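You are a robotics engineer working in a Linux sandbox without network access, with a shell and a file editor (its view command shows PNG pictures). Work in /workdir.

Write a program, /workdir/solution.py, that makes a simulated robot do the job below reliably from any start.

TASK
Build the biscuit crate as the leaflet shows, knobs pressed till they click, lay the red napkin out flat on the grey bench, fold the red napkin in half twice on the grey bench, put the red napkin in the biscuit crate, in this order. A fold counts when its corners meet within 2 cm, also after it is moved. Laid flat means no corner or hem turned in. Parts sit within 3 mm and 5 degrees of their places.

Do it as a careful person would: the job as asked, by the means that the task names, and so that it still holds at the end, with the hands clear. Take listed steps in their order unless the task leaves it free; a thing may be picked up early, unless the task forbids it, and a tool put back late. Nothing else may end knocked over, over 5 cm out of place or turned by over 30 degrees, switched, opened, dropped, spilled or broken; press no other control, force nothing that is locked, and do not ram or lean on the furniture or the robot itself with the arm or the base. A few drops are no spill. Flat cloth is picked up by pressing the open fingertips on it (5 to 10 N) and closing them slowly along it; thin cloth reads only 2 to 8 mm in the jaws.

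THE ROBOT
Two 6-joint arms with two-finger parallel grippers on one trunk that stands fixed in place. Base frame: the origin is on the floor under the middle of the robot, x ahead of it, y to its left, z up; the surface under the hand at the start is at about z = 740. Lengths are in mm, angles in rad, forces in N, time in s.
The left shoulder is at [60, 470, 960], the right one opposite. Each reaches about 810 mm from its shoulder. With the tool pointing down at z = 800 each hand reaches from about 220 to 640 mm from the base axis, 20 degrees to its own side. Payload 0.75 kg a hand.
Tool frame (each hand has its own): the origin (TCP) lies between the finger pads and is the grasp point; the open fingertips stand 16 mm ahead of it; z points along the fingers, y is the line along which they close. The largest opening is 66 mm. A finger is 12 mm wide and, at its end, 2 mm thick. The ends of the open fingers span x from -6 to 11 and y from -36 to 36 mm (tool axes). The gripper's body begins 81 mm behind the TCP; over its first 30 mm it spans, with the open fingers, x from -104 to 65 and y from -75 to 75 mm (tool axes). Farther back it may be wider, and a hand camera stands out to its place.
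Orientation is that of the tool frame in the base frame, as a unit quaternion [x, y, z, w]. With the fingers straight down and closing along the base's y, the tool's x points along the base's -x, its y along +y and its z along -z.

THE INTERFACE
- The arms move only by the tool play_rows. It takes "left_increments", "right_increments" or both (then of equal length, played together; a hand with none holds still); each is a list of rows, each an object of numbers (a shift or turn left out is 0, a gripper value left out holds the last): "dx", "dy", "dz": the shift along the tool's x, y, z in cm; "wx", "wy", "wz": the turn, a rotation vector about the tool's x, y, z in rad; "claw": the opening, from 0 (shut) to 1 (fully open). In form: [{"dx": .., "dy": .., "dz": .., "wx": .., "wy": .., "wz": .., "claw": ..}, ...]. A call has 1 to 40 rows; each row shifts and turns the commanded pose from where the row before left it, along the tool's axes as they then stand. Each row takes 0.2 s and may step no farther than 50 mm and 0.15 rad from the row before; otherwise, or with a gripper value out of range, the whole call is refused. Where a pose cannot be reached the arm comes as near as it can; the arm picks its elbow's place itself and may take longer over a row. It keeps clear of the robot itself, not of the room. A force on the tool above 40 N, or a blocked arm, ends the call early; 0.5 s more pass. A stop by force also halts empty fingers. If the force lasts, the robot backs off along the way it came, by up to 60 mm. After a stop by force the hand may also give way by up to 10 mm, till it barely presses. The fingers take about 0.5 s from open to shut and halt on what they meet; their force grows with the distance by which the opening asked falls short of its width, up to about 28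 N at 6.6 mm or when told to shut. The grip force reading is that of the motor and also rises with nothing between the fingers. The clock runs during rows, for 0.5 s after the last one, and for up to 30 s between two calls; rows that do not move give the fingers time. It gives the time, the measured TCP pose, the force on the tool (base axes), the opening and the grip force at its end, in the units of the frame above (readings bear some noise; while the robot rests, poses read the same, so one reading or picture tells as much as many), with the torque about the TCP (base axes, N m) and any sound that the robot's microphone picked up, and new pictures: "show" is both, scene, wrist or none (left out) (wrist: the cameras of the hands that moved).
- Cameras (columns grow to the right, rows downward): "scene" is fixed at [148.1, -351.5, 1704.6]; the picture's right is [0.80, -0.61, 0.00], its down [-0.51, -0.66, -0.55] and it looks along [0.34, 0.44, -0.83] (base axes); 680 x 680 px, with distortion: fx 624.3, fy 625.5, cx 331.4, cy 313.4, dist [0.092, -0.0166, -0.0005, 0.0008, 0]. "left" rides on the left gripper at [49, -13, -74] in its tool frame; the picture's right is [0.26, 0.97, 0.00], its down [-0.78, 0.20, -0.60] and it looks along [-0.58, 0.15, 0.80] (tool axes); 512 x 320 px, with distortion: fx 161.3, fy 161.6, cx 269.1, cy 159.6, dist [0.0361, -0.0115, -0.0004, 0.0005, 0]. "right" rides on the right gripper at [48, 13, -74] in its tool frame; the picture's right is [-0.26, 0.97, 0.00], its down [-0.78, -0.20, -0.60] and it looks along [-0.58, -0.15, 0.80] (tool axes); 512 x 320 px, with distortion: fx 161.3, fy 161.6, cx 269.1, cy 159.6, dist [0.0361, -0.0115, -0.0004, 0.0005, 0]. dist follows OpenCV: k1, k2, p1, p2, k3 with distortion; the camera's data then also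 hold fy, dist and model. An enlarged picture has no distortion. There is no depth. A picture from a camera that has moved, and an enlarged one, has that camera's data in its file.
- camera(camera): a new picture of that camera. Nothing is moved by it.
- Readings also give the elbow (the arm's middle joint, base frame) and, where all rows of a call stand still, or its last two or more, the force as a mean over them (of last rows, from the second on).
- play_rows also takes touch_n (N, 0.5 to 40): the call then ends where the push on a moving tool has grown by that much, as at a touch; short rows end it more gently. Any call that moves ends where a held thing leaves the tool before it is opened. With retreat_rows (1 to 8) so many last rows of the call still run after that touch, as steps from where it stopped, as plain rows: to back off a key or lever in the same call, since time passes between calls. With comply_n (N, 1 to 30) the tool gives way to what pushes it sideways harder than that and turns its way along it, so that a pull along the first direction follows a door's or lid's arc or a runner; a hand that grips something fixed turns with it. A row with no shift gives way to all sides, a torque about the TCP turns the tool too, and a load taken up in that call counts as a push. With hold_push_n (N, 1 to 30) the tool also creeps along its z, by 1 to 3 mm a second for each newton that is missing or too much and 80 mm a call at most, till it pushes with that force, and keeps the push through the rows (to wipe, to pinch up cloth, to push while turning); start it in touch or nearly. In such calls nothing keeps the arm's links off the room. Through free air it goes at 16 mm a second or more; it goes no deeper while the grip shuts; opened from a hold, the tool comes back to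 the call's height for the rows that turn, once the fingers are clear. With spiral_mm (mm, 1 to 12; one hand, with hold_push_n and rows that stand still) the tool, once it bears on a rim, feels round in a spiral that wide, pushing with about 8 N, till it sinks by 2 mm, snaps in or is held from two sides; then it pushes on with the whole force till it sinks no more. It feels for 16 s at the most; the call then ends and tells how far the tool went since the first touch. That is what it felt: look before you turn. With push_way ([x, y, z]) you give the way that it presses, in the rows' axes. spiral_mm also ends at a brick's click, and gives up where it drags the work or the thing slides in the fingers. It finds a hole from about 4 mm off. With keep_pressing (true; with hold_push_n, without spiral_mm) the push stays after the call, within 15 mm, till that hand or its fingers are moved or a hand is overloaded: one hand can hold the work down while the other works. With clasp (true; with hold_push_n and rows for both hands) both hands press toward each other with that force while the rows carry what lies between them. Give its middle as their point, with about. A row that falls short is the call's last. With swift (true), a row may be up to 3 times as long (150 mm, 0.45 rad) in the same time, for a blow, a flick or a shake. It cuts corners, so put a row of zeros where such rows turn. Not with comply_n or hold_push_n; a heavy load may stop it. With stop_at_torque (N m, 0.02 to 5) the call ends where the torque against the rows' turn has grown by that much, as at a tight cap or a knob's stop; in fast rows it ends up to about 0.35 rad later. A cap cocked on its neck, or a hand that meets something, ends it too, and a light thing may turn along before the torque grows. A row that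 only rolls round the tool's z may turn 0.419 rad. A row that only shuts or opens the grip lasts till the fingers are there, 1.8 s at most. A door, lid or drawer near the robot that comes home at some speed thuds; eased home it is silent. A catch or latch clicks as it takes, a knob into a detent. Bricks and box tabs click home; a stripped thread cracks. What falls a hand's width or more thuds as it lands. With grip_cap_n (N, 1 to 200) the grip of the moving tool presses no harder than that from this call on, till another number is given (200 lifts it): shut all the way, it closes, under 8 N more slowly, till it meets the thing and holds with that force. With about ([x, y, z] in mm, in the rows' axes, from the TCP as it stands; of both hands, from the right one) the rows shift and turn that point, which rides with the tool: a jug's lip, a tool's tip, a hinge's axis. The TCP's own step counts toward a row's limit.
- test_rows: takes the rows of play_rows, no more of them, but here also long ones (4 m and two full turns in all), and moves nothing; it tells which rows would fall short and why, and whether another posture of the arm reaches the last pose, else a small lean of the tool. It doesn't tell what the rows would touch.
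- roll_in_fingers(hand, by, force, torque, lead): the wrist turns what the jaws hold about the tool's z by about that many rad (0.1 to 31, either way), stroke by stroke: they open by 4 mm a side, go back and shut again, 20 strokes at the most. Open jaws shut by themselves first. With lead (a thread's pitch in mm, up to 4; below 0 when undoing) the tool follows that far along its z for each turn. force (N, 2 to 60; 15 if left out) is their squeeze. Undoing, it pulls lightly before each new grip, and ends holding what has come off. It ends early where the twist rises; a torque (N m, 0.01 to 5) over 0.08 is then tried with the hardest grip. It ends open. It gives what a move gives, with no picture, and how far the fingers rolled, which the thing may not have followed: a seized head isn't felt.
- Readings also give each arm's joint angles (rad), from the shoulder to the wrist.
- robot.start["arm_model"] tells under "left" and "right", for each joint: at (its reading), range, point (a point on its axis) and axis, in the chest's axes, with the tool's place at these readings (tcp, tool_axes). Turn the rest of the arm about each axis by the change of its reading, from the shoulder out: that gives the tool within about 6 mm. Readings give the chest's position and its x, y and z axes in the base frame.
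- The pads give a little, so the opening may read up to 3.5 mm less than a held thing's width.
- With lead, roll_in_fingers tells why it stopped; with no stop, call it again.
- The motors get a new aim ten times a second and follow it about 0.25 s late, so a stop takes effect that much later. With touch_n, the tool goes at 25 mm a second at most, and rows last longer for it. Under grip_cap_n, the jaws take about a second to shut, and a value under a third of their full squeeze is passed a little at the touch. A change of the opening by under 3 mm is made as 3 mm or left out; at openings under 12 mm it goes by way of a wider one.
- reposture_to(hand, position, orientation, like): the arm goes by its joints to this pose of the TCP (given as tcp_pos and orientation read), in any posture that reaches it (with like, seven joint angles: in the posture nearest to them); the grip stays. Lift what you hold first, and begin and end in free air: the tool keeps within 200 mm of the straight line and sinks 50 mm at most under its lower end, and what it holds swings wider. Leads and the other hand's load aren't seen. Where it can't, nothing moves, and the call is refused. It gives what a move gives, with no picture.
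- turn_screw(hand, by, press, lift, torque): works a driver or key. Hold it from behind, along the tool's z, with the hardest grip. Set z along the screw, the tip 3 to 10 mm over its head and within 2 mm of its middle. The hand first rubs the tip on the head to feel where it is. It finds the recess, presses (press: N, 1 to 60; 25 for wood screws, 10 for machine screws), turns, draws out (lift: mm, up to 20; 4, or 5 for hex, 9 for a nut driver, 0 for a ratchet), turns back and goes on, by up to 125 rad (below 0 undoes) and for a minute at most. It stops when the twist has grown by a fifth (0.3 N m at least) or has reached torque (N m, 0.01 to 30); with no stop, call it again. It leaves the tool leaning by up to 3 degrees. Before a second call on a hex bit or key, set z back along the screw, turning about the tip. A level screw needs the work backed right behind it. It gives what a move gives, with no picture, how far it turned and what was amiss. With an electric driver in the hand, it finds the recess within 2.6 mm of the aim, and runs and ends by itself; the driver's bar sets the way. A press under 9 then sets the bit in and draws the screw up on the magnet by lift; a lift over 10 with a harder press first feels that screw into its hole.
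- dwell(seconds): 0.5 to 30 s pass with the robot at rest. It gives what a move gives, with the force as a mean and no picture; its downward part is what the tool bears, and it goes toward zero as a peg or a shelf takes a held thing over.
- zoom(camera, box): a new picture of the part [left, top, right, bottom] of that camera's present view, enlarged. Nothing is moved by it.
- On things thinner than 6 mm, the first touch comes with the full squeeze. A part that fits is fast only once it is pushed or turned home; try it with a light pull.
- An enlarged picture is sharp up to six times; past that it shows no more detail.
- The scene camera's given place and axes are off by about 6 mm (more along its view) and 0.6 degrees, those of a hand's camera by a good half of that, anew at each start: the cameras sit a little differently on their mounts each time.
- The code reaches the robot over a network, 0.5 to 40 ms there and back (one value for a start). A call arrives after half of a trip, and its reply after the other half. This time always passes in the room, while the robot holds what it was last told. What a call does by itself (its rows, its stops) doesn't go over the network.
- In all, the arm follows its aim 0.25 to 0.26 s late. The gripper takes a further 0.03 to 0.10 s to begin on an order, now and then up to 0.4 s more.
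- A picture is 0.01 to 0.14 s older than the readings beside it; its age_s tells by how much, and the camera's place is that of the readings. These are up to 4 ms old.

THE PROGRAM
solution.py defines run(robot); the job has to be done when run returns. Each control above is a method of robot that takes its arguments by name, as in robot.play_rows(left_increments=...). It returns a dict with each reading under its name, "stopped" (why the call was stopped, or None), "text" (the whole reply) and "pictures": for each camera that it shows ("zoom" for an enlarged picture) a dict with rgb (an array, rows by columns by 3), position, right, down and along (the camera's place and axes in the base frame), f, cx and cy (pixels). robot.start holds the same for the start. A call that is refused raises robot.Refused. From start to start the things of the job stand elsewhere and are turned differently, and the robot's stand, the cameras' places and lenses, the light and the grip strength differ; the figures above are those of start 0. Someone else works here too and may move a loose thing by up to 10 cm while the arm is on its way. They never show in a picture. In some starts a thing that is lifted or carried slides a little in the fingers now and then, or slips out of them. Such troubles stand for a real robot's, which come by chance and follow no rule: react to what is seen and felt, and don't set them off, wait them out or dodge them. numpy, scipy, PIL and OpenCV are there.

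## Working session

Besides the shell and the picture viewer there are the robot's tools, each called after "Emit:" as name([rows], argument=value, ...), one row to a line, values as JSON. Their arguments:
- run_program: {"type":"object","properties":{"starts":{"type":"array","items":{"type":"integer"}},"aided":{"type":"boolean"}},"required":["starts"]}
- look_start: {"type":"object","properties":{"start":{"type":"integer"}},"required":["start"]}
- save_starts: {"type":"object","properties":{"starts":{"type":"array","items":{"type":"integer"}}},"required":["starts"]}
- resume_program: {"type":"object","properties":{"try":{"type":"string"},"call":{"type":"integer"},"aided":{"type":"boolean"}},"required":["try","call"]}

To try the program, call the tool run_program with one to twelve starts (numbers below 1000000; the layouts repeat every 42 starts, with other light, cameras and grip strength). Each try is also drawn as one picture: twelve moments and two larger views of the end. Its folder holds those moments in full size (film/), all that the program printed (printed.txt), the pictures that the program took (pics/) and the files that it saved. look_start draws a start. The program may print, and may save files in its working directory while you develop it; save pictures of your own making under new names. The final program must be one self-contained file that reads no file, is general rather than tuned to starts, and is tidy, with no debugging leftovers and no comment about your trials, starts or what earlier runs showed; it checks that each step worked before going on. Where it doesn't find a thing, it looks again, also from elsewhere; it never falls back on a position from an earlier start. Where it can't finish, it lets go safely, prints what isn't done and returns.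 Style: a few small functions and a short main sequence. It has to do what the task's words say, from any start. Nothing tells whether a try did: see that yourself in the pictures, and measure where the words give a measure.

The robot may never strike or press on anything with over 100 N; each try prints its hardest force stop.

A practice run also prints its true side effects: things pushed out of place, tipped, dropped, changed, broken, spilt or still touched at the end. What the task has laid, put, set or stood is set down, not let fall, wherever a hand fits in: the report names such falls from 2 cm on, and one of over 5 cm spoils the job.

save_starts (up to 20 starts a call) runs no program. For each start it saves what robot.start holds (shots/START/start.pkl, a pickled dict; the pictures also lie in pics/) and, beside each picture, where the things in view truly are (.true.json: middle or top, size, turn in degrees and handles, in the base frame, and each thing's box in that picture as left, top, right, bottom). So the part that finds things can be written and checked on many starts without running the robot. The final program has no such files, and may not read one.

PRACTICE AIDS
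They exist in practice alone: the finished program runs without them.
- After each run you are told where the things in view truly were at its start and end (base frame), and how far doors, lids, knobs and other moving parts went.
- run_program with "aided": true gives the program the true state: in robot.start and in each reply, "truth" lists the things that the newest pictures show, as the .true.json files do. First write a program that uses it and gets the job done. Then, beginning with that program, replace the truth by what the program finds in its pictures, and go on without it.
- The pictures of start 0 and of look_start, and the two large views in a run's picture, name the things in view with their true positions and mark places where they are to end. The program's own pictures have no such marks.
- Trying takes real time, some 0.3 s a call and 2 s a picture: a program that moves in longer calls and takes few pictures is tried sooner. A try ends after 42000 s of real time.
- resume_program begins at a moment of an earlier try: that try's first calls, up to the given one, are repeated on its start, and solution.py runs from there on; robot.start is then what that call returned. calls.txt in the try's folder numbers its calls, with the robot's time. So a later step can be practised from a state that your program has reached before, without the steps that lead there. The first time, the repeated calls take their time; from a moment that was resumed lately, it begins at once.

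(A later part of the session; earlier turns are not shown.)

```bash
cd /workdir && cat lib/h_cell.py lib/l_napkin.py lib/m_hold.py
```

```text
# ---------------------------------------------------------------- looking

CLOSE = (3, 1.5, 0.8, 0.6)               # how far (mm) the rounds of a fit look for an edge
NEAR = (8, 5) + CLOSE
FAR = (30, 20, 12) + NEAR


class Cell:
    """The robot, and what is known of the things on the bench."""

    def __init__(self, robot):
        self.robot = robot
        self.arms = self.left, self.right = Arm(robot, "left"), Arm(robot, "right")
        self.scene = Camera(robot, "scene")
        self.scene_eye = self.scene.first.eye
        self.things, self.base, self.rack = [], None, None
        self.watcher = self.right        # the arm whose camera is on the crate
        self.chance = np.random.default_rng(0)     # varies the way of a renewed attempt
        self.built = {}                  # the parts on the base, each with its place in the base's frame

    def place_crate(self, T):
        self.base.T = T
        for part, place in self.built.items():
            part.T = T @ place

    def views(self, regions, arms=(), scene=True, trust=1.0):
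        """Enlarged pictures of each region (a set of points), each with a Guess of its camera."""
        views = []
        if scene:
            eye = Guess(self.scene_eye, None, 0.3 * trust, 0.02 * trust)
            views += [(self.scene.shoot(self.scene.box_round(points, eye.T)), eye) for points in regions]
        for arm in arms:
            pictures = [arm.camera.shoot(arm.camera.box_round(points, arm.eye(arm.joints))) for points in regions]
            eye = Guess(arm.eye(arm.joints_of(pictures[len(pictures) // 2])), None, trust, 0.15 * trust)
            views += [(picture, eye) for picture in pictures]
        return views

    def fit(self, views, things, reaches=NEAR):
        fit(views, things, [t for t in self.things if t not in things], reaches)


def aimed(arm, target, distance, bearing, elevation, roll=0.0, off=25.0):
    """The tool pose from which the hand's camera sees the target clear of the fingers."""
    sight = -(np.cos(np.radians(elevation)) * level(bearing) + np.sin(np.radians(elevation)) * Z)
    right = unit(np.cross(Z, sight))
    axes = np.column_stack([right, np.cross(sight, right), sight]) @ turn(Z, roll) @ turn(X, -off)
    return frame(target - distance * sight, axes) @ inv(arm.mount)


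def park(*arms):
    for arm in arms:
        T = frame([250, 470 if arm.side == "left" else -450, 1020], pointing_down())
        if not np.allclose(arm.goal, T):
            arm.swing(T)


def clear_view(cell, middle):
    """Takes the hands to where they hide least of a place from the scene camera."""
    arm, eye = cell.right, cell.scene_eye[:3, 3]
    sights = unit(np.r_[middle[:2], BENCH] + block(*[np.linspace(-210, 210, 11)] * 2, [0]) - eye)

    def hidden(T):
        elbow, wrist, tool = links(arm.posture(T))
        body = np.linspace([0 * Z, elbow, wrist], [elbow, wrist, tool[:3, 3]], 8).reshape(-1, 3) + arm.shoulder - eye
        return np.mean(np.linalg.norm(np.cross(sights[:, None], body), axis=-1).min(1) < 65)

    park(*cell.arms)
    rest = min(arm.goal, frame([230, -620, 950], pointing_down(-40)), frame([760, -450, 930], pointing_down(0, 50)), key=hidden)
    if rest is not arm.goal:
        arm.swing(rest)


def calibrate(cell, arm, base):
    """Finds the errors of an arm's readings by looking at the crate's base from several sides."""
    side = 1 if arm.side == "left" else -1
    for distance, turned, elevation, roll in ((300, 0, 55, 0), (260, 35, 65, 50), (300, -30, 45, -40), (240, 20, 80, -50),
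                                              (360, 30, 40, 10), (260, -15, 60, 60), (330, 0, 70, 0)):
        target = base.T[:3, 3] + 30 * Z
        T = aimed(arm, target, distance, heading(arm.shoulder - target) + side * turned, elevation, side * roll)
        if arm.posture(T) is None:
            continue
        arm.swing(T)
        arm.grip(OPENING, 1)
        base.expect(base.T)
        picture = arm.camera.shoot()
        eye = Guess(arm.eye(arm.joints_of(picture)), None, 10, 4)
        cell.fit([(picture, eye)], [base], (30,) + FAR)
        pictures = [arm.camera.shoot(arm.camera.box_round(apply(base.T, block(xs, ys, [0, 80])), eye.T, 0))
                    for xs in ((-140, -40), (40, 140)) for ys in ((-140, -40), (40, 140))]
        cell.fit([(picture, eye) for picture in pictures], [base], CLOSE)
        log('cal', arm.side, base.matched, base.seen, gap(eye.prior, eye.T)[:3], np.degrees(gap(eye.prior, eye.T)[3:]))
        if base.share > 0.45:
            arm.learn(arm.joints_of(pictures[2]), eye)
    log('errors', np.degrees(arm.errors[:6]), arm.errors[6:12])


# ---------------------------------------------------------------- seeing the napkin

SIDE, CHECK, STRIPE = 327.0, 38.5, 12.0  # the napkin's side, and the pitch and width of its pale stripes
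DOT = 1.5                                # mm to a pixel of the map
MAP = np.stack(np.meshgrid(np.arange(190, 730, DOT), np.arange(-700, 380, DOT), [BENCH + 1]), -1)[:, :, 0]


def weave(u, v):
    """The dye at a point, measured from the napkin's white corner: 0 is white or off the napkin, 1 is red."""
    inside = (np.minimum(u, v) > 0) & (np.maximum(u, v) < SIDE)
    return np.float32(inside * (0.5 * (u % CHECK > STRIPE) + 0.5 * (v % CHECK > STRIPE)))


def disc(radius):
    return cv2.getStructuringElement(cv2.MORPH_ELLIPSE, (2 * int(radius / DOT) + 1,) * 2)


def sample(chart, points):
    """The values of a map at a sheet of points."""
    return cv2.remap(np.float32(chart), np.float32((points[..., :2] - MAP[0, 0, :2]) / DOT), None, cv2.INTER_LINEAR)


def patch(T, half):
    """A square sheet of points round the origin of T, one for each pixel."""
    span = np.arange(-int(half / DOT), int(half / DOT) + 1) * DOT
    return apply(T, np.stack(np.meshgrid(span, span, [0]), -1)[:, :, 0])


def unlike(dye, free, pattern, weights):
    """For each place of a pattern on a map, how much they differ where the view is free, and how much of the view is free."""
    over = lambda chart, kernel: cv2.filter2D(np.float32(chart), -1, np.float32(kernel), borderType=cv2.BORDER_CONSTANT)
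    seen = np.maximum(over(free, weights), 1e-3)
    squares = over(free * dye ** 2, weights) - 2 * over(free * dye, weights * pattern) + over(free, weights * pattern ** 2)
    return np.sqrt(np.maximum(squares, 0) / seen), seen / weights.sum()


class Look:
    """The bench as it would look from straight above: its dye, where the view is free, and where the napkin is."""

    def __init__(self, things, picture, eye, floor=0.0):
        at = np.float32(picture.project(MAP + floor * Z, eye) - 0.5)
        flat = lambda image: cv2.remap(np.float32(image), at, None, cv2.INTER_LINEAR)
        hidden = (paint(things, lambda p: picture.project(p, eye), eye, tuple(picture.size)) >= 0) | (picture.likeness("robot") > 0.5)
        self.free = flat(~ndimage.binary_dilation(ndimage.binary_opening(hidden, iterations=2), iterations=3)) > 0.99
        self.dye = flat(picture.likeness("pink") + picture.likeness("red")) * self.free / 2
        cloth = (self.dye > 0.25) & (cv2.dilate(np.uint8(self.dye > 0.75), disc(14)) > 0)
        labels = ndimage.label(cv2.morphologyEx(np.uint8(cloth), cv2.MORPH_CLOSE, disc(9)))[0]
        self.mask = ndimage.binary_fill_holes(labels == 1 + np.argmax(np.bincount(labels.ravel(), minlength=2)[1:]))
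        self.points = MAP[self.mask]
        self.area = len(self.points) * DOT ** 2
        self.whole = self.area > 0.1 * SIDE ** 2 and np.sum(cv2.dilate(np.uint8(self.mask), disc(6)) & ~self.free) < 0.004 * len(self.points)
        self.picture, self.eye = picture, eye

    def outline(self):
        pixels = max(cv2.findContours(np.uint8(self.mask), cv2.RETR_EXTERNAL, cv2.CHAIN_APPROX_NONE)[0], key=len)[:, 0]
        return ndimage.gaussian_filter1d(MAP[pixels[:, 1], pixels[:, 0]], 2, axis=0, mode="wrap")

    def rim(self):
        """Places all round the outline, each with the heading into the cloth and how well the stripes run with the outline there."""
        outline, places = self.outline(), []
        for point, way in list(zip(outline, np.roll(outline, -14, axis=0) - np.roll(outline, 14, axis=0)))[::8]:
            inward = max(heading(way) + 90, heading(way) - 90, key=lambda h: sample(self.mask, patch(frame(point + 9 * level(h)), 6)).sum())
            dye = sample(self.dye, patch(frame(point + 27 * level(inward), turn(Z, inward)), 26))
            places.append((point, inward, (dye.mean(0).var() + dye.mean(1).var()) / (dye.var() + 1e-3)))
        return places

    def corners(self):
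        """The napkin's own corners that lie open on the bench, the clearest first: how unlike the pattern each is,
        its pose (x and y along its hems), and its number in the round of four."""
        window = ndimage.find_objects(cv2.dilate(np.uint8(self.mask), disc(45)))[0]
        trials = []
        for number, angle in itertools.product(range(4), range(0, 360, 4)):
            local = patch(frame(R=turn(Z, -angle)), 58)
            depth = local[..., :2].min(-1)
            weights = (depth > -13) * ramp(np.linalg.norm(local, axis=-1), 58, 30)
            uv = (local - [SIDE / 2, SIDE / 2, 0]) @ turn(Z, 90 * number).T + SIDE / 2
            pattern = cv2.GaussianBlur(weave(uv[..., 0], uv[..., 1]), (0, 0), 1.2)
            differs, seen = unlike(self.dye[window], self.free[window], pattern, weights)
            trials.append(np.where(seen > 0.85, differs, 1))
        least, which = np.min(trials, axis=0), np.argmin(trials, axis=0)
        best = (least < 0.2) & (least == ndimage.minimum_filter(least, int(60 / DOT)))
        found = [(float(d), frame(p, turn(Z, 4 * (k % 90))), k // 90) for d, p, k in zip(least[best], MAP[window][best], which[best])]
        return sorted(found, key=lambda corner: corner[0])

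    def squares(self):
        """The middles of the whole red squares."""
        _, _, stats, middles = cv2.connectedComponentsWithStats(np.uint8(self.mask & (self.dye > 0.75)), connectivity=4)
        share = stats[:, 4] * (DOT / (CHECK - STRIPE)) ** 2
        return MAP[0, 0, :2] + DOT * middles[(share > 0.55) & (share < 1.45)]

    def edge(self, point, inward):
        """Where the napkin begins along a line through a point; None if it does not begin near there."""
        steps = np.arange(-36, 37.0)
        line_up = apply(frame(point, turn(Z, inward)), np.stack(np.meshgrid(steps, np.arange(-13, 14), [0]), -1)[:, :, 0])
        cloth = (2 * (sample(self.dye, line_up).mean(0) > 0.2) - 1) * (sample(self.free, line_up).mean(0) > 0.5)
        at = np.argmin(np.cumsum(cloth))
        if 8 <= at < len(steps) - 9 and cloth[at - 8:at].mean() < -0.5 < 0.5 < cloth[at + 1:at + 9].mean():
            return point + (steps[at] + 0.5) * level(inward)

    def box(self):
        """The four corners of the napkin as it lies: near right, far right, far left, near left."""
        points = np.c_[cv2.boxPoints(cv2.minAreaRect(np.float32(self.points[:, :2]))), [BENCH + 1] * 4]
        return self.trued(points[[np.argmax(points @ level(wrap(heading(points[1] - points[0]), 90) + a)) for a in (-135, -45, 45, 135)]])

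    def tips(self):
        """The points of the napkin that reach farthest into the corners of its box."""
        box = self.box()
        return self.points[np.argmax(self.points @ (box - box.mean(0)).T, axis=0)]

    def trued(self, points):
        """Four rough corners, each moved on to the edges next to it where these are to be seen."""
        corners = points.copy()
        for i, side in itertools.product(range(4), (-1, 1)):
            along, across = (unit(points[(i + k) % 4] - points[i]) for k in (side, -side))
            found = self.edge(points[i] + 30 * along + 8 * across, heading(across))
            corners[i] += 0 if found is None else (found - points[i]) @ across * across
        return corners


def grid_of(places):
    """Numbers the middles of red squares by row and column, from 0. Also gives the grid's two steps."""
    steps = (places[:, None] - places).reshape(-1, 2) @ [1, 1j]
    axes = turn(Z, np.degrees(np.angle((steps[np.abs(np.abs(steps) - CHECK) < 5] ** 4).sum())) / 4)[:2, :2]
    checks = places @ axes / CHECK
    numbers = np.round(checks - np.angle(np.exp(2j * np.pi * checks).sum(0)) / (2 * np.pi))
    return numbers - numbers.min(0), CHECK * axes.T


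def lies_flat(look):
    """Whether all the napkin's squares are to be seen, in their rows, and no corner or hem is missing round them."""
    places = look.squares()
    log('   squares', len(places), 'area', look.area / SIDE ** 2)
    if len(places) != 64:
        return False
    numbers, steps = grid_of(places)
    bends = places - numbers @ steps
    uv = np.stack(np.meshgrid(*[np.arange(-9, SIDE + 9, DOT)] * 2, indexing="ij"), -1)
    pattern, seen = weave(uv[..., 0], uv[..., 1]), []
    for flips in itertools.product((0, 1), repeat=2):
        checks = (uv - (CHECK + STRIPE) / 2) / CHECK
        checks = np.where(flips, 7 - checks, checks)
        weights = np.exp(-2.5 * np.linalg.norm(checks[..., None, :] - numbers, axis=-1))
        seen.append(sample(look.dye, checks @ steps + weights @ bends / weights.sum(-1, keepdims=True)))
    dye = min(seen, key=lambda chart: np.abs(chart - pattern).mean())
    missing = cv2.distanceTransform(np.uint8((dye < 0.15) & (cv2.blur(pattern, (3, 3)) > 0.2)), cv2.DIST_L2, 5).max() * DOT
    log('   flat: ripple', float(np.ptp(bends, axis=0).max()), 'missing', float(missing), numbers.max(0))
    return numbers.max() == 7 and np.ptp(bends, axis=0).max() < 20 and missing < 6.5


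def look_with(cell, arm, middle, half, floor=0.0):
    """A look at a square of the bench with a hand's camera, or with the scene camera."""
    picture, eye = cell.views([np.r_[middle[:2], BENCH] + block([-half, half], [-half, half], [0])], [arm] if arm else [], not arm)[0]
    look = Look([thing for thing in cell.things if thing is not cell.base or not floor], picture, eye.T, floor)
    draw_look(look, middle, half)
    return look


def look_over(cell, arm, spot, half=190, floor=0.0):
    """A look from above with a free hand."""
    target = np.r_[spot[:2], BENCH]
    poses = [aimed(arm, target, 140 + half, heading(arm.shoulder - target), elevation) for elevation in (75, 65, 55, 45)]
    arm.swing(next((T for T in poses if arm.posture(T) is not None), poses[-1]))
    arm.grip(OPENING, 1)
    return look_with(cell, arm, target, half, floor)


def find_napkin(cell, near=(455, 0), half=360):
    """Looks for the napkin with the scene camera, and with the hands' cameras where that does not show all of it."""
    cell.room_over = relief(cell.things)
    clear_view(cell, near)
    looks = [look_with(cell, None, near, half)]
    for spot in ((480, -250), (620, -400), (470, 80)):
        park(*cell.arms)
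        if looks[-1].whole:
            return looks[-1]
        spot = looks[-1].points.mean(0) if looks[-1].area > 0.04 * SIDE ** 2 else spot
        looks.append(look_over(cell, cell.left if spot[1] > -120 else cell.right, spot, 260))
    park(*cell.arms)
    look = max(looks, key=lambda look: look.area)
    if look.area < 0.1 * SIDE ** 2:
        raise Failed("the napkin is not to be seen")
    return look


# ---------------------------------------------------------------- holding the napkin
# A stance is a tool pose as six numbers that can be blended: the place of the fingertips,
# the hand's lean (a level rotation vector) and its turn about the upright (degrees).

TIPS = frame([3.75, 0, TIP])             # the middle of the fingers' ends, in the tool's frame
HOVER = BENCH + 115
BRINK = 258.0                            # fingertips are set down beyond this, clear of the bench's edge
LEANS = np.arange(-0.72, 0.73, 0.08)
DEPTH = 30.0                             # how much of a single hem a hand takes
GRIPS = {1: 2.0, 2: 3.0, 4: 3.0}         # the opening that holds so many layers without creasing them


def side_of(arm):
    return 1 if arm.side == "left" else -1


def tipped(toward, angle):
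    """The lean that takes the hand's body toward a level direction."""
    return angle * np.cross(Z, toward)[:2]


def posed(stance):
    return frame(stance[:3], rotation([*stance[3:5], 0]) @ pointing_down(stance[5])) @ inv(TIPS)


def within_roll(arm, point, yaw, limit=180):
    """The turn about the upright as the wrist has to reach it, with the hand at a point."""
    waist = heading(point - arm.shoulder)
    return waist + np.clip(wrap(yaw - waist), -limit, limit)


def stance_of(arm):
    axes, point = arm.goal[:3, :3], (arm.goal @ TIPS)[:3, 3]
    lean = unit(np.cross(-Z, axes[:, 2])) * np.arccos(np.clip(-axes[2, 2], -1, 1))
    return np.r_[point, lean[:2], within_roll(arm, point, heading(-rotation(-lean) @ axes[:, 0]))]


def moved(stance, by):
    return stance + np.r_[by, 0, 0, 0]


def eased(arm, stance):
    """The stance with the hand leaning back toward its shoulder as far as the arm needs."""
    def effort(tilt):
        q = arm.posture(posed(stance + tilt * back))
        return np.inf if q is None else strain(q) + 3 * tilt ** 2
    back = np.r_[0, 0, 0, np.cross(level(heading(stance[:3] - arm.shoulder)), Z)]
    return stance + min(np.arange(0, 1.4, 0.06), key=effort) * back


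def holding(arm, point, inward, lean=(0, 0)):
    """A stance with the fingertips at a point and the inner finger toward a heading."""
    return eased(arm, np.r_[point, lean, within_roll(arm, np.array(point), inward - 90 * arm.inner, 160)])


def at_height(arm, height):
    now = stance_of(arm)
    return eased(arm, moved(now, (BENCH + height - now[2]) * Z))


def unblocked(arms):
    """After a stop: cloth that shifts in the fingers is no reason to break off, but anything else is."""
    arm = next(iter(arms))
    if "left the tool" not in arm.stopped:
        raise Failed("a hand has met something")
    return arm


def glide(routes, step=14.0, rest=1, width=None, **options):
    """Takes one or both hands through their stances, in step with each other."""
    paths = {arm: [stance_of(arm)] for arm in routes}
    for stops in zip(*routes.values()):
        changes = [np.abs(stop - path[-1]) for stop, path in zip(stops, paths.values())]
        count = 1 + int(max(max(np.linalg.norm(d[:3]) / step, np.hypot(*d[3:5]) / 0.08, d[5] / 6) for d in changes))
        for stop, path in zip(stops, paths.values()):
            path += list(np.linspace(path[-1], stop, count + 1)[1:])
    paths = {arm: [posed(s) for s in path[1:] + path[-1:] * rest] for arm, path in paths.items()}
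    while not play(paths, width, **options):
        arm = unblocked(paths)
        done = np.argmin([np.linalg.norm(gap(arm.pose, T)[:3]) for T in paths[arm]])
        paths = {arm: path[done:] for arm, path in paths.items()}


def bear(arms, force):
    """Has the fingertips, which rest on something, press on it with this force."""
    aims = {}
    for arm in arms:
        start, arm.goal = arm.aim, shifted(arm.goal, (arm.pose[2, 3] - arm.goal[2, 3]) * Z)
        arm.aims([arm.goal], False)
        step = gap(start, arm.leaning(-force * Z))
        aims[arm] = [nudged(start, k * step) for k in (0, 0.25, 0.5, 0.75, 1, 1)]
    send({arm: [arm.goal] for arm in arms}, aims)


def come_near(stances, width):
    glide({arm: [moved(stance, 12 * Z)] for arm, stance in stances.items()}, width=width)
    for arm in stances:
        arm.settle()


def touch(stances):
    """Sets the fingertips down afresh, wherever they stand."""
    glide({arm: [moved(stance_of(arm), max(stance[2] + 7 - stance_of(arm)[2], 0) * Z), moved(stance, 7 * Z), moved(stance, -5 * Z)]
           for arm, stance in stances.items()}, 3, 2)


def lift_off(arms, height, **options):
    for arm in arms:
        arm.trim = np.zeros(6)
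    glide({arm: [moved(stance_of(arm), k ** 1.6 * height * Z) for k in np.linspace(0.2, 1, 6)] for arm in arms}, rest=0, **options)


def back_off(arms, height=100):
    glide({arm: [at_height(arm, max(height, stance_of(arm)[2] - BENCH))] for arm in arms}, 20, 0)


def footing(cell, arm, spot, inward, opening, inners=(1, -1), leans=LEANS):
    """The easiest way to set both fingertips on the bench round a spot, in line with a heading:
    its cost, the stance, and which finger is ahead."""
    hand, ways = hand_points(opening), [(np.inf, None, 0)]
    for inner, lean in itertools.product(inners, leans if spot[0] - abs(level(inward)[0]) * opening / 2 > BRINK else ()):
        stance = np.r_[spot[:2], BENCH + 2 + 5 * abs(lean), lean * level(inward)[:2], within_roll(arm, spot, inward - 90 * inner)]
        cost = 4 * lean ** 2 + column(arm, posed(stance), HOVER)[0]
        if cost < ways[-1][0] and cell.room_over(apply(posed(stance), hand[hand[:, 2] < -5])) > 8:
            ways.append((cost, stance, inner))
    return ways[-1]


def tilted(arm, stance, slope):
    """The stance with the inner fingertip raised and the outer one lowered."""
    return stance + np.r_[0, 0, 0, tipped(-arm.inner * level(stance[5] + 90), slope), 0]


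def tip_height(arm, finger):
    """How high the inner (1) or the outer (-1) fingertip is."""
    return apply(arm.pose @ TIPS, finger * arm.inner * (arm.width / 2 + 1) * Y)[2]


def straddle(stances, opening, layers):
    """Presses the outer fingertip of each hand on the bench and the inner one on the cloth, having felt how high each is.
    Gives how much higher the inner one is set."""
    come_near(stances, opening)
    touch({arm: tilted(arm, stance, (3 + 0.7 * layers) / opening) for arm, stance in stances.items()})
    bench = {arm: tip_height(arm, -1) for arm in stances}
    stances = {arm: moved(stance, (bench[arm] - BENCH) * Z) for arm, stance in stances.items()}
    touch({arm: tilted(arm, stance, (0.7 * layers - 2.5) / opening) for arm, stance in stances.items()})
    rises = {arm: tip_height(arm, 1) - bench[arm] + 0.7 for arm in stances}
    touch({arm: tilted(arm, stance, rises[arm] / opening) for arm, stance in stances.items()})
    bear(stances, 6)
    log('  straddle', *[np.array([bench[a] - BENCH, rises[a] - 0.7, tip_height(a, -1) - bench[a], tip_height(a, 1) - bench[a]]) for a in stances])
    return rises


def gather(rises, opening, layers):
    """Shuts each hand, keeping the inner finger on the cloth and the outer one, which goes most of the way, on the bench."""
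    grip, starts = GRIPS[layers], {arm: (tilted(arm, stance_of(arm), -rise / opening), arm.trim) for arm, rise in rises.items()}
    pose = lambda arm, w: posed(moved(tilted(arm, starts[arm][0], rises[arm] / max(w, 0.55 * opening)),
                                      (opening - w) / 4 * arm.inner * level(starts[arm][0][5] + 90)))
    for _ in range(4):
        widths = np.r_[np.arange(max(arm.width for arm in rises) - 4, 12, -4), grip, grip, grip]
        for arm in rises:
            arm.trim = starts[arm][1]
        if play({arm: [pose(arm, w) for w in widths] for arm in rises}, widths, False, grip_cap_n=200):
            break
        if "force" in arm.stopped:
            play({arm: [arm.goal] * 4 for arm in rises}, grip, False)
            break
    for arm in rises:
        for wider in (5, 8, 12):         # a fold that stands across the jaws tips over when it is let loose
            if arm.width > grip + 3:
                log('  JAM', arm.side, arm.width)
                arm.grip(min(arm.width + wider, OPENING), lead=False)
                any(arm.play([arm.goal] * 4, grip, False) for _ in range(2))


def scoop(cell, hems, depth=DEPTH, layers=1, inners=None, leans=None):
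    """Takes the napkin by a place on its edge for each hand (given with the heading into the cloth): one finger pins it,
    the other slides in over the bench and pushes the edge up against the first. False if an edge is not there."""
    opening = min(depth + 16, OPENING)

    def plan(arm, point, inners):
        inward = hems[arm][1]
        spot = point + (depth + 1 - opening / 2) * level(inward)
        cost, stance, arm.inner = footing(cell, arm, spot, inward, opening, inners, [leans[arm]] if leans else LEANS)
        log('  plan', arm.side, cost, stance, arm.inner)
        return stance

    stances = {arm: plan(arm, hems[arm][0], [inners[arm]] if inners else (1, -1)) for arm in hems}
    if any(stance is None for stance in stances.values()):
        return False
    for arm, stance in stances.items():
        swing_over(arm, posed(stance), HOVER)
    glide({arm: [moved(stance, 55 * Z)] for arm, stance in stances.items()}, 20, 2, OPENING)
    edges = {arm: look_with(cell, arm, hem[0], 60).edge(*hem) for arm, hem in hems.items()}
    log('  edges', *hems.values(), *edges.values())
    stances = {arm: None if edge is None else plan(arm, edge, [arm.inner]) for arm, edge in edges.items()}
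    if any(stance is None for stance in stances.values()):
        back_off(hems)
        return False
    gather(straddle(stances, opening, layers), opening, layers)
    w = [arm.width for arm in hems]
    lift_off(hems, 24, grip_cap_n=2 + 3 * layers)
    log('  SCOOPED', depth, w, [arm.width for arm in hems], [arm.squeeze for arm in hems]); peek(hems, 'up')
    return True


def let_go(*arms):
    """Opens the hands just over the bench, so that what they hold springs out flat."""
    if any(stance_of(arm)[2] > BENCH + 36 for arm in arms):
        glide({arm: [at_height(arm, 28)] for arm in arms}, 10)
    any(play({arm: [arm.goal] * 3 for arm in arms}, 60, grip_cap_n=200) for _ in range(2))
    back_off(arms)


def slide(routes):
    """Sets the shut fingertips of one or both hands on the napkin and draws it over the bench through their stances."""
    for arm, route in routes.items():
        swing_over(arm, posed(route[0]), HOVER)
    firsts = {arm: route[0] for arm, route in routes.items()}
    come_near(firsts, 0)
    touch(firsts)
    bear(routes, 1.5)
    glide({arm: [moved(stance, (stance_of(arm)[2] - route[0][2]) * Z) for stance in route[1:]] for arm, route in routes.items()}, 7)
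    lift_off(routes, 40)
    back_off(routes)
```

```bash
cd /workdir && cat lib/n_flat.py lib/o_fold.py lib/dev.py exp/w1.py; cat tmp/params.json
```

```text
# ---------------------------------------------------------------- laying the napkin flat

NEAR_HEM = 295.0                         # the napkin is laid out from here
SPAN = SIDE - 2 * DEPTH + 1              # how far apart the hands are when they hold the two ends of a hem
DIAGONALS = np.array([[-1, -1, 0], [1, -1, 0], [1, 1, 0], [-1, 1, 0]])
FLAT_AT = [NEAR_HEM + SIDE / 2, 0, BENCH + 1] + SIDE / 2 * DIAGONALS      # where its corners belong


def by_corner(T):
    """The places on a corner's two hems where it can be taken, each with the heading into the cloth."""
    return [(apply(T, (DEPTH - 1) * hem), heading(T[:3, :3] @ inward)) for hem, inward in ((X, Y), (Y, X))]


def hardship(cell, arm, hem):
    return footing(cell, arm, hem[0] + (DEPTH / 2 - 7) * level(hem[1]), hem[1], DEPTH + 16)[0]


def take_best(cell, offers):
    """Of offers (cost, arm, place on the napkin's edge), takes the one that is easiest. Gives the arm, or None."""
    offers = sorted(((cost + cell.chance.uniform(0, 0.7), arm, hem) for cost, arm, hem in offers), key=lambda offer: offer[0])
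    rated = [(cost + hardship(cell, arm, hem), arm, hem) for cost, arm, hem in offers[:24]]
    cost, arm, hem = min(rated, key=lambda offer: offer[0], default=(np.inf, None, None))
    log('take best', cost, arm and arm.side, hem)
    return arm if cost < 9 and scoop(cell, {arm: hem}) else None


def corner_offers(corners, arms):
    return [(50 * max(differs - 0.13, 0), arm, hem) for differs, T, _ in corners for hem in by_corner(T) for arm in arms]


def rim_offers(look, arms, away_from):
    """Places on the napkin's outline: the cheapest are those on a hem, far from a given point."""
    rim = look.rim()
    far = np.array([np.linalg.norm(point - away_from) for point, _, _ in rim])
    return [(4.5 - 2 * hemlike + (far.max() - d) / 30, arm, (point, inward)) for (point, inward, hemlike), d in zip(rim, far) for arm in arms]


def hang(arm):
    """Lifts the napkin till it hangs free from one hand."""
    now = stance_of(arm)
    inward = now[5] + 90 * arm.inner
    glide({arm: [holding(arm, [min(now[0], 590), now[1], z], inward) for z in (BENCH + 200, BENCH + 445)]}, 22)


def shake(arm):
    rows = []
    for d in (-45 * Z, 90 * Z, -90 * Z, 90 * Z, -90 * Z, 45 * Z, 50 * X, -100 * X, 100 * X, -100 * X, 50 * X, 0 * X, 0 * X, 0 * X, 0 * X):
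        rows.append(dict(zip(("dx", "dy", "dz"), (d @ arm.aim[:3, :3] / 10).tolist())))
    arm.took(arm.robot.play_rows(**{arm.side + "_increments": rows}, swift=True), [arm.goal], [arm.aim], True)


def trail(arm, start, end):
    """Lowers the hanging napkin on a slope from one place to another, so that its lowest corner lies open behind."""
    start, end = np.r_[start, BENCH], np.r_[end, BENCH]
    arm.inner, inward, now = -side_of(arm), heading(start - end), stance_of(arm)
    over = holding(arm, start + 445 * Z, inward)
    glide({arm: [holding(arm, [now[0], max(now[1], min(start[1], -190)), now[2]], now[5] + 90 * arm.inner), over]}, 22, 5)
    t = nap(arm.robot, 'hung')
    if t and min(c[2] for c in t['own_corners']) > 800:
        shake(arm); glide({arm: [over]}, 22, 3); nap(arm.robot, 'shaken')
    glide({arm: [holding(arm, start + k * (end - start) + up * Z, inward) for k, up in ((0.25, 385), (0.6, 270), (1, 120))]})


def put_aside(cell):
    """Sees to it that the napkin is out of the crate's way, at the far right of the bench."""
    for _ in range(8):
        look = find_napkin(cell, (480, -270))
        nap(cell.robot, 'aside'); log('in lane', np.sum(look.points[:, 0] < 535) * DOT ** 2, look.area)
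        if np.sum(look.points[:, 0] < 535) * DOT ** 2 < 300:
            return
        arm = take_best(cell, corner_offers(look.corners(), [cell.right]) + rim_offers(look, [cell.right], look.points.mean(0)))
        if arm:
            hang(arm)
            trail(arm, (640, -230), (650, -465))
            let_go(arm)
    raise Failed("the napkin is in the crate's way")


def abreast(cell):
    """How each hand's inner finger has to point for the hands to stand side by side without twisting what they hold."""
    turned = wrap(90 - heading(stance_of(cell.left) - stance_of(cell.right)))
    return {arm: np.clip(stance_of(arm)[5] + turned + 44 * side_of(arm), -146, 146) - 44 * side_of(arm) + 90 * arm.inner for arm in cell.arms}


def carry(inwards, span, stops, **options):
    """Takes both hands, side by side, through stops (x, height), each with its inner finger toward its heading."""
    glide({arm: [holding(arm, [x, side_of(arm) * span / 2, BENCH + up], inward) for x, up in stops] for arm, inward in inwards.items()}, **options)


def lay_out(cell, unsure=None):
    """Hangs the napkin from the two corners that the hands hold, and brushes it down onto the bench toward the robot.
    A hand that may have either hem of its corner is turned toward the other hand."""
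    inwards = {arm: -75 * side_of(arm) if arm is unsure else inward for arm, inward in abreast(cell).items()}
    log('lay out', [round(wrap(v)) for v in inwards.values()])
    back_off(cell.arms, 110)
    carry(inwards, SPAN, ((470, 335), (605, 330)), step=22, rest=5)
    nap(cell.robot, 'hang2')
    carry(inwards, SPAN, ((535, 262), (462, 203), (378, 115), (335, 55), (NEAR_HEM + DEPTH + 2, 26)), step=12)
    let_go(*cell.arms)


def by_the_tail(cell, other):
    """With the hem beside the opposite corner in the other hand, the napkin hangs with a neighbouring corner lowest.
    Laid down, it shows that corner, and the other hand takes it."""
    back_off(cell.arms, 110)
    inwards = abreast(cell)
    carry(inwards, 296, ((400, 300), (275, 295)), step=20, rest=5)
    carry(inwards, 296, ((380, 230), (500, 130), (590, 30)))
    nap(cell.robot, 'tri')
    let_go(other)
    for _ in range(2):
        look = look_over(cell, other, (400, 0))
        apex = look.points[np.argmin(look.points[:, 0])]
        near = [corner for corner in look.corners() if corner[1][0, 3] < apex[0] + 45]
        log('apex', apex, [(round(d, 2), T[:2, 3].round()) for d, T, _ in near])
        if take_best(cell, corner_offers(near, [other]) + rim_offers(look, [other], apex + 400 * X)):
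            return True


def next_corner(cell, holder):
    """With one corner in a hand, trails the napkin over the bench and gets a neighbouring corner into the other hand.
    Where there is no way to one, that hand takes over by the trailing end. Gives the hand that was first, or None."""
    for _ in range(4):
        other, side = next(arm for arm in cell.arms if arm is not holder), side_of(holder)
        park(other)
        hang(holder)
        trail(holder, (320, -150 * side), (575, 205 * side))
        nap(cell.robot, 'kite')
        look, head = look_over(cell, other, (420, -20 * side), 210), stance_of(holder)[:3] * [1, 1, 0] + BENCH * Z
        tail = look.points[np.argmax((look.points - head) @ [-0.6, -0.8 * side, 0])]
        length, corners = np.linalg.norm(tail - head), look.corners()
        flanks = [c for c in corners if c[0] < 0.16 and 170 < np.linalg.norm(c[1][:3, 3] - head) < min(length - 70, 275)]
        hems = [(abs(np.linalg.norm(point - tail) - 125) / 20 + 8 * (1 - hemlike), other, (point, inward)) for point, inward, hemlike in look.rim()
                if hemlike > 0.7 and 70 < np.linalg.norm(point - tail) < 160 and (point - head) @ level(inward) < -90]
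        log('KITE', length, tail, 'flanks', [(round(d, 2), T[:2, 3].round()) for d, T, _ in flanks], 'hems', len(hems))
        if length > 310 and take_best(cell, corner_offers(flanks, [other])):
            return holder
        if length > 310 and take_best(cell, hems):
            if by_the_tail(cell, other):
                return holder
            break
        if not take_best(cell, corner_offers([c for c in corners if np.linalg.norm(c[1][:3, 3] - head) > 170], [other]) + rim_offers(look, [other], head + 100 * Z)):
            break
        let_go(holder)
        holder = other
    let_go(holder)


def take_hem(cell, corners):
    """Takes two corners that lie open at the ends of one hem, one with each hand. None if there are no such corners."""
    offers = []
    for (a, left, _), (b, right, _) in itertools.permutations(corners, 2):
        across = left[:3, 3] - right[:3, 3]
        if 265 < np.linalg.norm(across) < SIDE + 15 and across[1] > -40 and min(max(unit(across) @ T[:3, :2] * k) for T, k in ((left, -1), (right, 1))) > 0.87:
            holds = [min(((hardship(cell, arm, hem) + cell.chance.uniform(0, 1), hem) for hem in by_corner(T)), key=lambda hold: hold[0])
                     for arm, T in zip(cell.arms, (left, right))]
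            offers.append((20 * (a + b - 0.2) + holds[0][0] + holds[1][0], [hem for _, hem in holds]))
    cost, hems = min(offers, key=lambda offer: offer[0], default=(np.inf, None))
    log('take hem', cost, hems, len(offers))
    return None if cost > 14 else scoop(cell, dict(zip(cell.arms, hems)))


def stretch(cell, tips):
    """Draws the two near or the two far corners out to their places with the fingertips."""
    shifts = FLAT_AT + 4 * DIAGONALS - tips
    pair = max([3, 0], [2, 1], key=lambda pair: np.sum((shifts * DIAGONALS)[pair]) + 0.5 * np.abs(shifts[pair, 1].sum()))
    routes = {}
    for arm, i in zip(cell.arms, pair):
        spot = tips[i] + 36 * unit(tips.mean(0) - tips[i]) + 2 * Z
        last = eased(arm, np.r_[spot + shifts[i], 0, 0, heading(spot - arm.shoulder)])
        routes[arm] = [moved(last, -shifts[i]), last]
    log('STRETCH', pair, shifts[:, :2].ravel())
    slide(routes)


def in_place(corners):
    """Whether the napkin lies square to the robot, with its near corners where the hands can take them."""
    near = corners[[0, 3]]
    return np.all(np.abs(near[:, 0] - NEAR_HEM - 7) < 25) and abs(near[:, 1].mean()) < 45


def lay_flat(cell, rounds=30):
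    """Works on the napkin, however it lies, till it is flat."""
    stretches, near = 0, (600, -330)
    for _ in range(rounds):
        look = find_napkin(cell, near)
        nap(cell.robot, 'round')
        box, tips, near = look.box(), look.tips(), look.points.mean(0)
        if lies_flat(look) and in_place(box):
            return
        spread, whole = look.area / SIDE ** 2, np.linalg.norm(tips - box, axis=1) < 32
        log('   tips', np.linalg.norm(tips - box, axis=1), 'off', np.abs(tips - FLAT_AT).max())
        if spread > 0.8 and whole.all() and np.abs(tips - FLAT_AT).max() < 75 and stretches < 4:
            stretches += 1
            stretch(cell, tips)
            continue
        stretches, corners = 0, look.corners()
        log('CORNERS', [(round(d, 2), T[:2, 3].round(), round(heading(T[:, 0])), n) for d, T, n in corners])
        corners += [(0.2, frame(tips[i], turn(Z, heading(box[(i + 1) % 4] - box[i]))), 0) for i in range(4) if whole[i] and spread > 0.7]
        taken = take_hem(cell, corners)
        if taken:
            lay_out(cell)
        elif taken is None or cell.chance.uniform() < 0.4:
            holder = take_best(cell, corner_offers(corners, cell.arms) + rim_offers(look, cell.arms, near))
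            holder = holder and next_corner(cell, holder)
            if holder:
                lay_out(cell, holder)
        near = FLAT_AT.mean(0)
        if CLOCK[0] > P.get('until', 1e9): break
    raise Failed("the napkin is not laid flat")


# ---------------------------------------------------------------- folding the napkin and putting it in

STRIP_AT = frame([NEAR_HEM + SIDE / 2, 15, BENCH + 1], turn(Z, -90))     # x points from the crease to the hems
CRATE_ASIDE = frame([380, -415, BENCH], turn(Z, -3))


def neat(look, layers):
    """Whether the napkin lies as one rectangle of the size that so many layers make, with nothing standing out or missing."""
    corners = look.box()
    sides = np.sort(np.linalg.norm(corners - np.roll(corners, 1, axis=0), axis=1))
    wanted = SIDE / np.array([2, 2, layers / 2, layers / 2])
    log('NEAT', layers, sides - wanted, 'fill', look.area / (sides[:2].mean() * sides[2:].mean()), 'squares', len(look.squares()))
    return np.all(np.abs(sides - wanted - 3) < 14) and look.area > 0.9 * sides[:2].mean() * sides[2:].mean()


def laid_corners(cell, layers):
    """The corners of the napkin, which has to lie flat or neatly folded."""
    look = find_napkin(cell, (450, 0), 290)
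    gaps(cell.robot, 'laid%d' % layers)
    if not (neat(look, layers) if layers > 1 else lies_flat(look)):
        raise Failed("the napkin is not neatly folded")
    return look.box()


def fold_over(cell, corners, layers):
    """Brings the napkin's near end over on to its far end. False if the hands get no hold."""
    left, right = cell.arms
    depth, insets, inners, leans = (DEPTH, (26, 26), (1, 1), (0, 0)) if layers == 1 else (48, (20, 28), (-1, 1), (-0.5, 0))
    inners, leans, across = dict(zip(cell.arms, inners)), dict(zip(cell.arms, leans)), unit(corners[3] - corners[0])
    spots = {left: corners[3] - insets[0] * across, right: corners[0] + insets[1] * across}
    if not scoop(cell, {arm: (spot, heading(across) - 90) for arm, spot in spots.items()}, depth, layers, inners, leans):
        return False
    gaps(cell.robot, 'scooped')
    far_right, far_left = look_with(cell, None, corners[1:3].mean(0), 200).trued(corners)[1:3]
    across = unit(far_left - far_right)
    inward, radius = heading(across) - 90, SIDE / 2 - depth - 5
    log('far', far_right, far_left)
    ends = {right: far_right + (insets[1] + 1.5) * across}
    ends[left] = ends[right] + (np.linalg.norm(spots[left] - spots[right]) - 3) * across
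    arc = [(SIDE / 2 + radius * np.cos(a), radius * np.sin(a)) for a in np.radians([35, 65, 92, 122, 148])] + [(depth + 10, 30)]
    glide({arm: [holding(arm, end - back * level(inward) + up * Z, inward, leans[arm] * level(inward)[:2]) for back, up in arc]
           for arm, end in ends.items()}, 12, 2)
    gaps(cell.robot, 'over'); peek(cell.arms, 'over')
    let_go(*cell.arms)
    return True


def turn_strip(cell, corners):
    """Turns the once folded napkin on the bench till one of its ends is toward the robot and its hems are on the right."""
    sides = corners - np.roll(corners, 1, axis=0)
    start = frame(corners.mean(0), turn(Z, wrap(heading(max(sides, key=np.linalg.norm)) + 135, 180) - 45))
    poses = [nudged(start, k * gap(start, STRIP_AT)) @ np.diag([1, 1 + 0.02 * k, 1, 1]) for k in np.linspace(0, 1, 10)]
    slide({arm: [eased(arm, np.r_[apply(T, spot)[:2], BENCH + 3, tipped(side_of(arm) * Y, 0.28), yaw + heading(T[:, 0])]) for T in poses]
           for arm, spot, yaw in ((cell.left, (0, 110, 0), 90), (cell.right, (-30, -120, 0), 45))})


def fold(cell, layers):
    for _ in range(5):
        corners = laid_corners(cell, layers)
        if layers == 2 and not (in_place(corners) and np.linalg.norm(corners[3] - corners[0]) < 0.7 * SIDE):
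            turn_strip(cell, corners)
        elif fold_over(cell, corners, layers):
            return
    raise Failed("the napkin is not folded")


def take_folded(cell):
    """Takes the folded napkin by the place where its four corners meet, having drawn it to where the hand can stand upright there."""
    arm = cell.right
    for _ in range(5):
        corners = laid_corners(cell, 4)
        inward, by = heading(corners[3] - corners[1]), [490, -115, BENCH + 1] - corners[1]
        if np.linalg.norm(by) > 50:
            lead = max(corners, key=lambda corner: corner @ by)
            first = holding(arm, lead + 42 * unit(corners.mean(0) - lead) + 3 * Z, heading(lead - arm.shoulder) + 90 * arm.inner)
            slide({arm: [first, eased(arm, moved(first, by))]})
        elif scoop(cell, {arm: (corners[1], inward)}, 54, 4, {arm: 1}, {arm: 0}):
            gaps(cell.robot, 'scooped')
            look_with(cell, arm, stance_of(arm)[:3], 125)
            now = stance_of(arm)[:3]
            return glide({arm: [holding(arm, now + along * level(inward) + up * Z, inward) for along, up in ((25, 60), (110, 180), (120, 290))]}, 12)
    raise Failed("the folded napkin is not taken up")


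def put_in(cell):
    """Lays the hanging napkin down from one corner of the crate toward the opposite one."""
    arm = cell.right

    def route(*stops):
        diagonal = cell.base.T @ frame(FLOOR * Z, turn(Z, 135))
        return {arm: [holding(arm, apply(diagonal, [along, 0, up]), heading(diagonal[:, 0])) for along, up in stops]}

    take_folded(cell)
    gaps(cell.robot, 'hang')
    glide(route((70, 320)))
    watch_from(cell, 100)
    find_crate(cell)
    glide(route((70, 320), (100, 215)), 10, 3)
    glide(route((100, 190), (55, 145), (0, 92), (-42, 50), (-58, 26)), 8, 2)
    gaps(cell.robot, 'laid')
    any(arm.play([arm.goal] * 3, 60) for _ in range(2))
    back_off([arm], 180)
    look = look_over(cell, arm, cell.base.T[:3, 3], 150, FLOOR + 3)
    gaps(cell.robot, 'in')
    if not neat(look, 4):
        raise Failed("the napkin does not lie folded in the crate")


import time, pickle, os
np.set_printoptions(precision=1, suppress=True, linewidth=200)
LOG = open('log.txt', 'w')
CLOCK = [0.0, 0]
def log(*a):
    print('%4.0f #%d' % tuple(CLOCK), *['%.2f' % x if isinstance(x, float) else x for x in a], file=LOG); LOG.flush()
class Spy:
    def __init__(s, robot): s.r = robot; s.start = robot.start; s.Refused = robot.Refused
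    def __getattr__(s, n):
        f = getattr(s.r, n)
        def g(**k):
            CLOCK[1] += 1
            r = f(**k)
            if 'clock' in r: CLOCK[0] = r['clock']
            if r.get('stopped'): log('   STOP', n, r['stopped'][:150])
            for l in r.get('text', '').split('\n'):
                if 'sound' in l or 'hear' in l: log('   SOUND', l[:150])
            return r
        return g
def rep(a, tag=''):
    g = gap(a.goal, a.pose)
    log(tag, a.side[0], 'p', a.pose[:3, 3], 'err', g[:3], np.degrees(g[3:]), 'F', a.force, 'w', a.width)
def truths(robot, cam='scene'):
    return robot.camera(camera=cam).get('truth', [])
def truth(robot, name, cam='scene'):
    return [t for t in truths(robot, cam) if t['name'] == name]
def true_frame(t,z=740,dyaw=90):
    return frame([*t['centre'][:2],z],turn(Z,t['yaw']+dyaw))
def deg(g): return np.r_[g[:3], np.degrees(g[3:])]
def draw(name, views, things, others=()):
    ims=[]
    for pic, eye in views:
        im = pic.rgb.copy()
        for t in things:
            pts,px,n,free=visible_edges(t,list(things)+[o for o in others if o not in things],pic,eye.T,False)
            for p,f in zip(px,free):
                x,y=p.astype(int); im[y:y+2,x:x+2]=(0,255,255) if f else (0,0,255)
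        k=400/im.shape[0]
        ims.append(cv2.resize(im,None,fx=k,fy=k,interpolation=cv2.INTER_AREA if k<1 else cv2.INTER_CUBIC))
    cv2.imwrite('v%04d_%s.jpg' % (CLOCK[1], name), np.hstack(ims)[..., ::-1])
def checkpoint(cell, name):
    import copy
    r = cell.robot
    for o in (cell, cell.scene, *cell.arms, *[a.camera for a in cell.arms]): o.robot = None
    shapes = {id(globals()[n]): n for n in ('BASE', 'RAIL', 'RED', 'CREAM', 'GREEN', 'KNOB', 'RACK')}
    state = dict(call=CLOCK[1], scene_eye=cell.scene_eye, things=[(t.T, shapes[id(t.shape)], cell.built.get(t)) for t in cell.things],
                 arms=[{k: v for k, v in a.__dict__.items() if k not in ('camera', 'robot', 'holding')} for a in cell.arms], start=r.start)
    for o in (cell, cell.scene, *cell.arms, *[a.camera for a in cell.arms]): o.robot = r
    pickle.dump(state, open(name + '.pkl', 'wb')); log('CHECKPOINT', name)
def restore(robot, path, call=None):
    state = pickle.load(open(path, 'rb')); now = robot.start
    robot.start = state['start']; CLOCK[1] = call or state['call']
    cell = Cell(robot); cell.scene_eye = state['scene_eye']
    for a, d in zip(cell.arms, state['arms']): a.__dict__.update(d)
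    if call:
        now = robot.dwell(seconds=0.5)
        for a in cell.arms:
            a.read(now); a.goal, a.q, a.aim, a.at, a.trim = a.pose, a.joints, a.told(a.joints), a.joints, np.zeros(6)
    for T, n, place in state['things']:
        t = Guess(T, globals()[n]); cell.things.append(t)
        if place is not None: cell.built[t] = place
        if n == 'BASE': cell.base = t
        if n == 'RACK': cell.rack = t
    return cell
def draw_look(look, middle, half, name='look', marks=()):
    h = half * 1.15; n = 330 if half > 120 else 200
    xs = middle[0] + np.linspace(h, -h, n); ys = middle[1] + np.linspace(h, -h, n)
    P = np.stack(np.broadcast_arrays(xs[:, None], ys[None, :], 741.), -1)
    im = cv2.remap(look.picture.rgb, (look.picture.project(P, look.eye) - 0.5).astype(np.float32), None, cv2.INTER_LINEAR)
    px = lambda p: (int((middle[1] + h - p[1]) * (n - 1) / (2 * h)), int((middle[0] + h - p[0]) * (n - 1) / (2 * h)))
    for T in marks:
        if np.ndim(T) == 1: cv2.circle(im, px(T), 3, (0, 0, 255), 1)
        else:
            for d in (X, Y): cv2.line(im, px(T[:3, 3]), px(apply(T, 30 * d)), (0, 0, 255), 1)
    cv2.imwrite(('v%04d_%s.jpg' if half > 120 or PEEK[0] else 'h%04d_%s.jpg') % (CLOCK[1], name), im[..., ::-1])
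    p = look.picture
    if not marks: pickle.dump(dict(rgb=p.rgb, f=p.f, centre=p.centre, eye=look.eye, white=p.white, middle=middle, half=half), open('v%04d_%s.pkl' % (CLOCK[1], name), 'wb'))
def snap(arm, at, tag, half=55):
    pic = arm.camera.shoot(arm.camera.box_round(np.asarray(at) + block([-half, half], [-half, half], [0, 25]), arm.eye(arm.joints), 0))
    cv2.imwrite('p%04d_%s.jpg' % (CLOCK[1], tag), pic.rgb[..., ::-1])
def gaps(robot, tag):
    t = nap(robot, tag)
    if t:
        C = np.array(t['own_corners'])
        log('      gaps', [round(float(np.linalg.norm(C[i] - C[j]))) for i, j in ((0, 1), (0, 2), (0, 3), (1, 2), (1, 3), (2, 3))])
def nap(robot, tag='', box=None):
    r = robot.camera(camera='scene')
    if tag in ('hang2', 'end') or tag[:1] == '!': cv2.imwrite('v%04d_s_%s.jpg' % (CLOCK[1], tag), np.asarray(r['pictures']['scene']['rgb'])[..., ::-1])
    for t in r.get('truth', []):
        if 'napkin' in t['name']:
            log('   NAP', tag, np.array(t['own_corners']).astype(int).tolist(), t['lies_open'], t['top_z']); return t
PEEK = [False]; P = {}
def peek(arms, tag, half=40):
    if PEEK[0]:
        for a in arms: snap(a, stance_of(a)[:3] - 8 * Z, tag + a.side[0], half); rep(a, '    ' + tag)
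def next_params():
    import json
    todo = json.load(open('/workdir/tmp/params.json')); json.dump(todo[1:], open('/workdir/tmp/params.json', 'w'))
    P.update(todo[0]); log('PARAMS', todo[0])
def zoomed(cell, at, tag, half=200):
    pic = cell.scene.shoot(cell.scene.box_round(np.asarray(at) + block([-half, half], [-half, half], [0]), cell.scene_eye, 0))
    cv2.imwrite('p%04d_%s.jpg' % (CLOCK[1], tag), pic.rgb[..., ::-1])


def run(robot):
    robot = Spy(robot); P['until'] = 800
    cell = Cell(robot); L, R = cell.arms
    try:
        parts = survey(cell)
        calibrate(cell, L, cell.base); park(L); calibrate(cell, R, cell.base)
        put_aside(cell); checkpoint(cell, 'aside')
        drag(cell); checkpoint(cell, 'swapped')
        cloth(cell)
    except Failed as e:
        log('FAILED', e); print('FAILED', e)


def drag(cell):
    arm, base = cell.right, cell.base
    def true_base():
        for cam in ('scene', 'right', 'left'):
            t = [t for t in truths(cell.robot, cam) if 'base' in t['name']]
            if t:
                T = true_frame(t[0]); return cell.place_crate(frame(T[:3, 3], turn(Z, wrap(heading(T[:, 0]), 90))))
    for k in range(9):
        d = gap(base.T, CRATE_ASIDE); log('drag', deg(d)[[0, 1, 5]])
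        if abs(d[0]) < 25 and abs(d[1]) < 35 and abs(d[5]) < 0.2: break
        goal = frame(base.T[:3, 3] + [d[0], np.clip(d[1], -150, 150), 0], CRATE_ASIDE[:3, :3])
        post = PITCH * (1 if d[5] < 0 else -1) * (1 if d[1] < 0 else -1) if base.T[1, 3] < 40 else -PITCH
        hold = cheapest(arm, [(abs(l) / 20, base.T @ h, goal @ h, h) for yaw in (0, 90, -90, 180) for l, to in ((0, 0), (25, 30), (25, -90)) for h in [frame([post, -PITCH if post < 0 or base.T[1, 3] > -150 else PITCH, 45], pointing_down(yaw, l, to))]])[3]
        swing_over(arm, base.T @ hold, CARRY)
        arm.move(shifted(base.T @ hold, 50 * Z), width=50); arm.move(base.T @ hold, step=10, rest=1); arm.grip(0, 3)
        arm.move(goal @ hold, step=9, rest=1); arm.relax(1); arm.grip(50); arm.rise(CARRY)
        cell.place_crate(goal); true_base()


def cloth(cell, first=0):
    for k, step in list(enumerate((lambda: lay_flat(cell), lambda: fold(cell, 1), lambda: fold(cell, 2), lambda: put_in(cell))))[first:]:
        log('==== step', k); step(); checkpoint(cell, 'step%d' % k)
    park(*cell.arms)
[]
```

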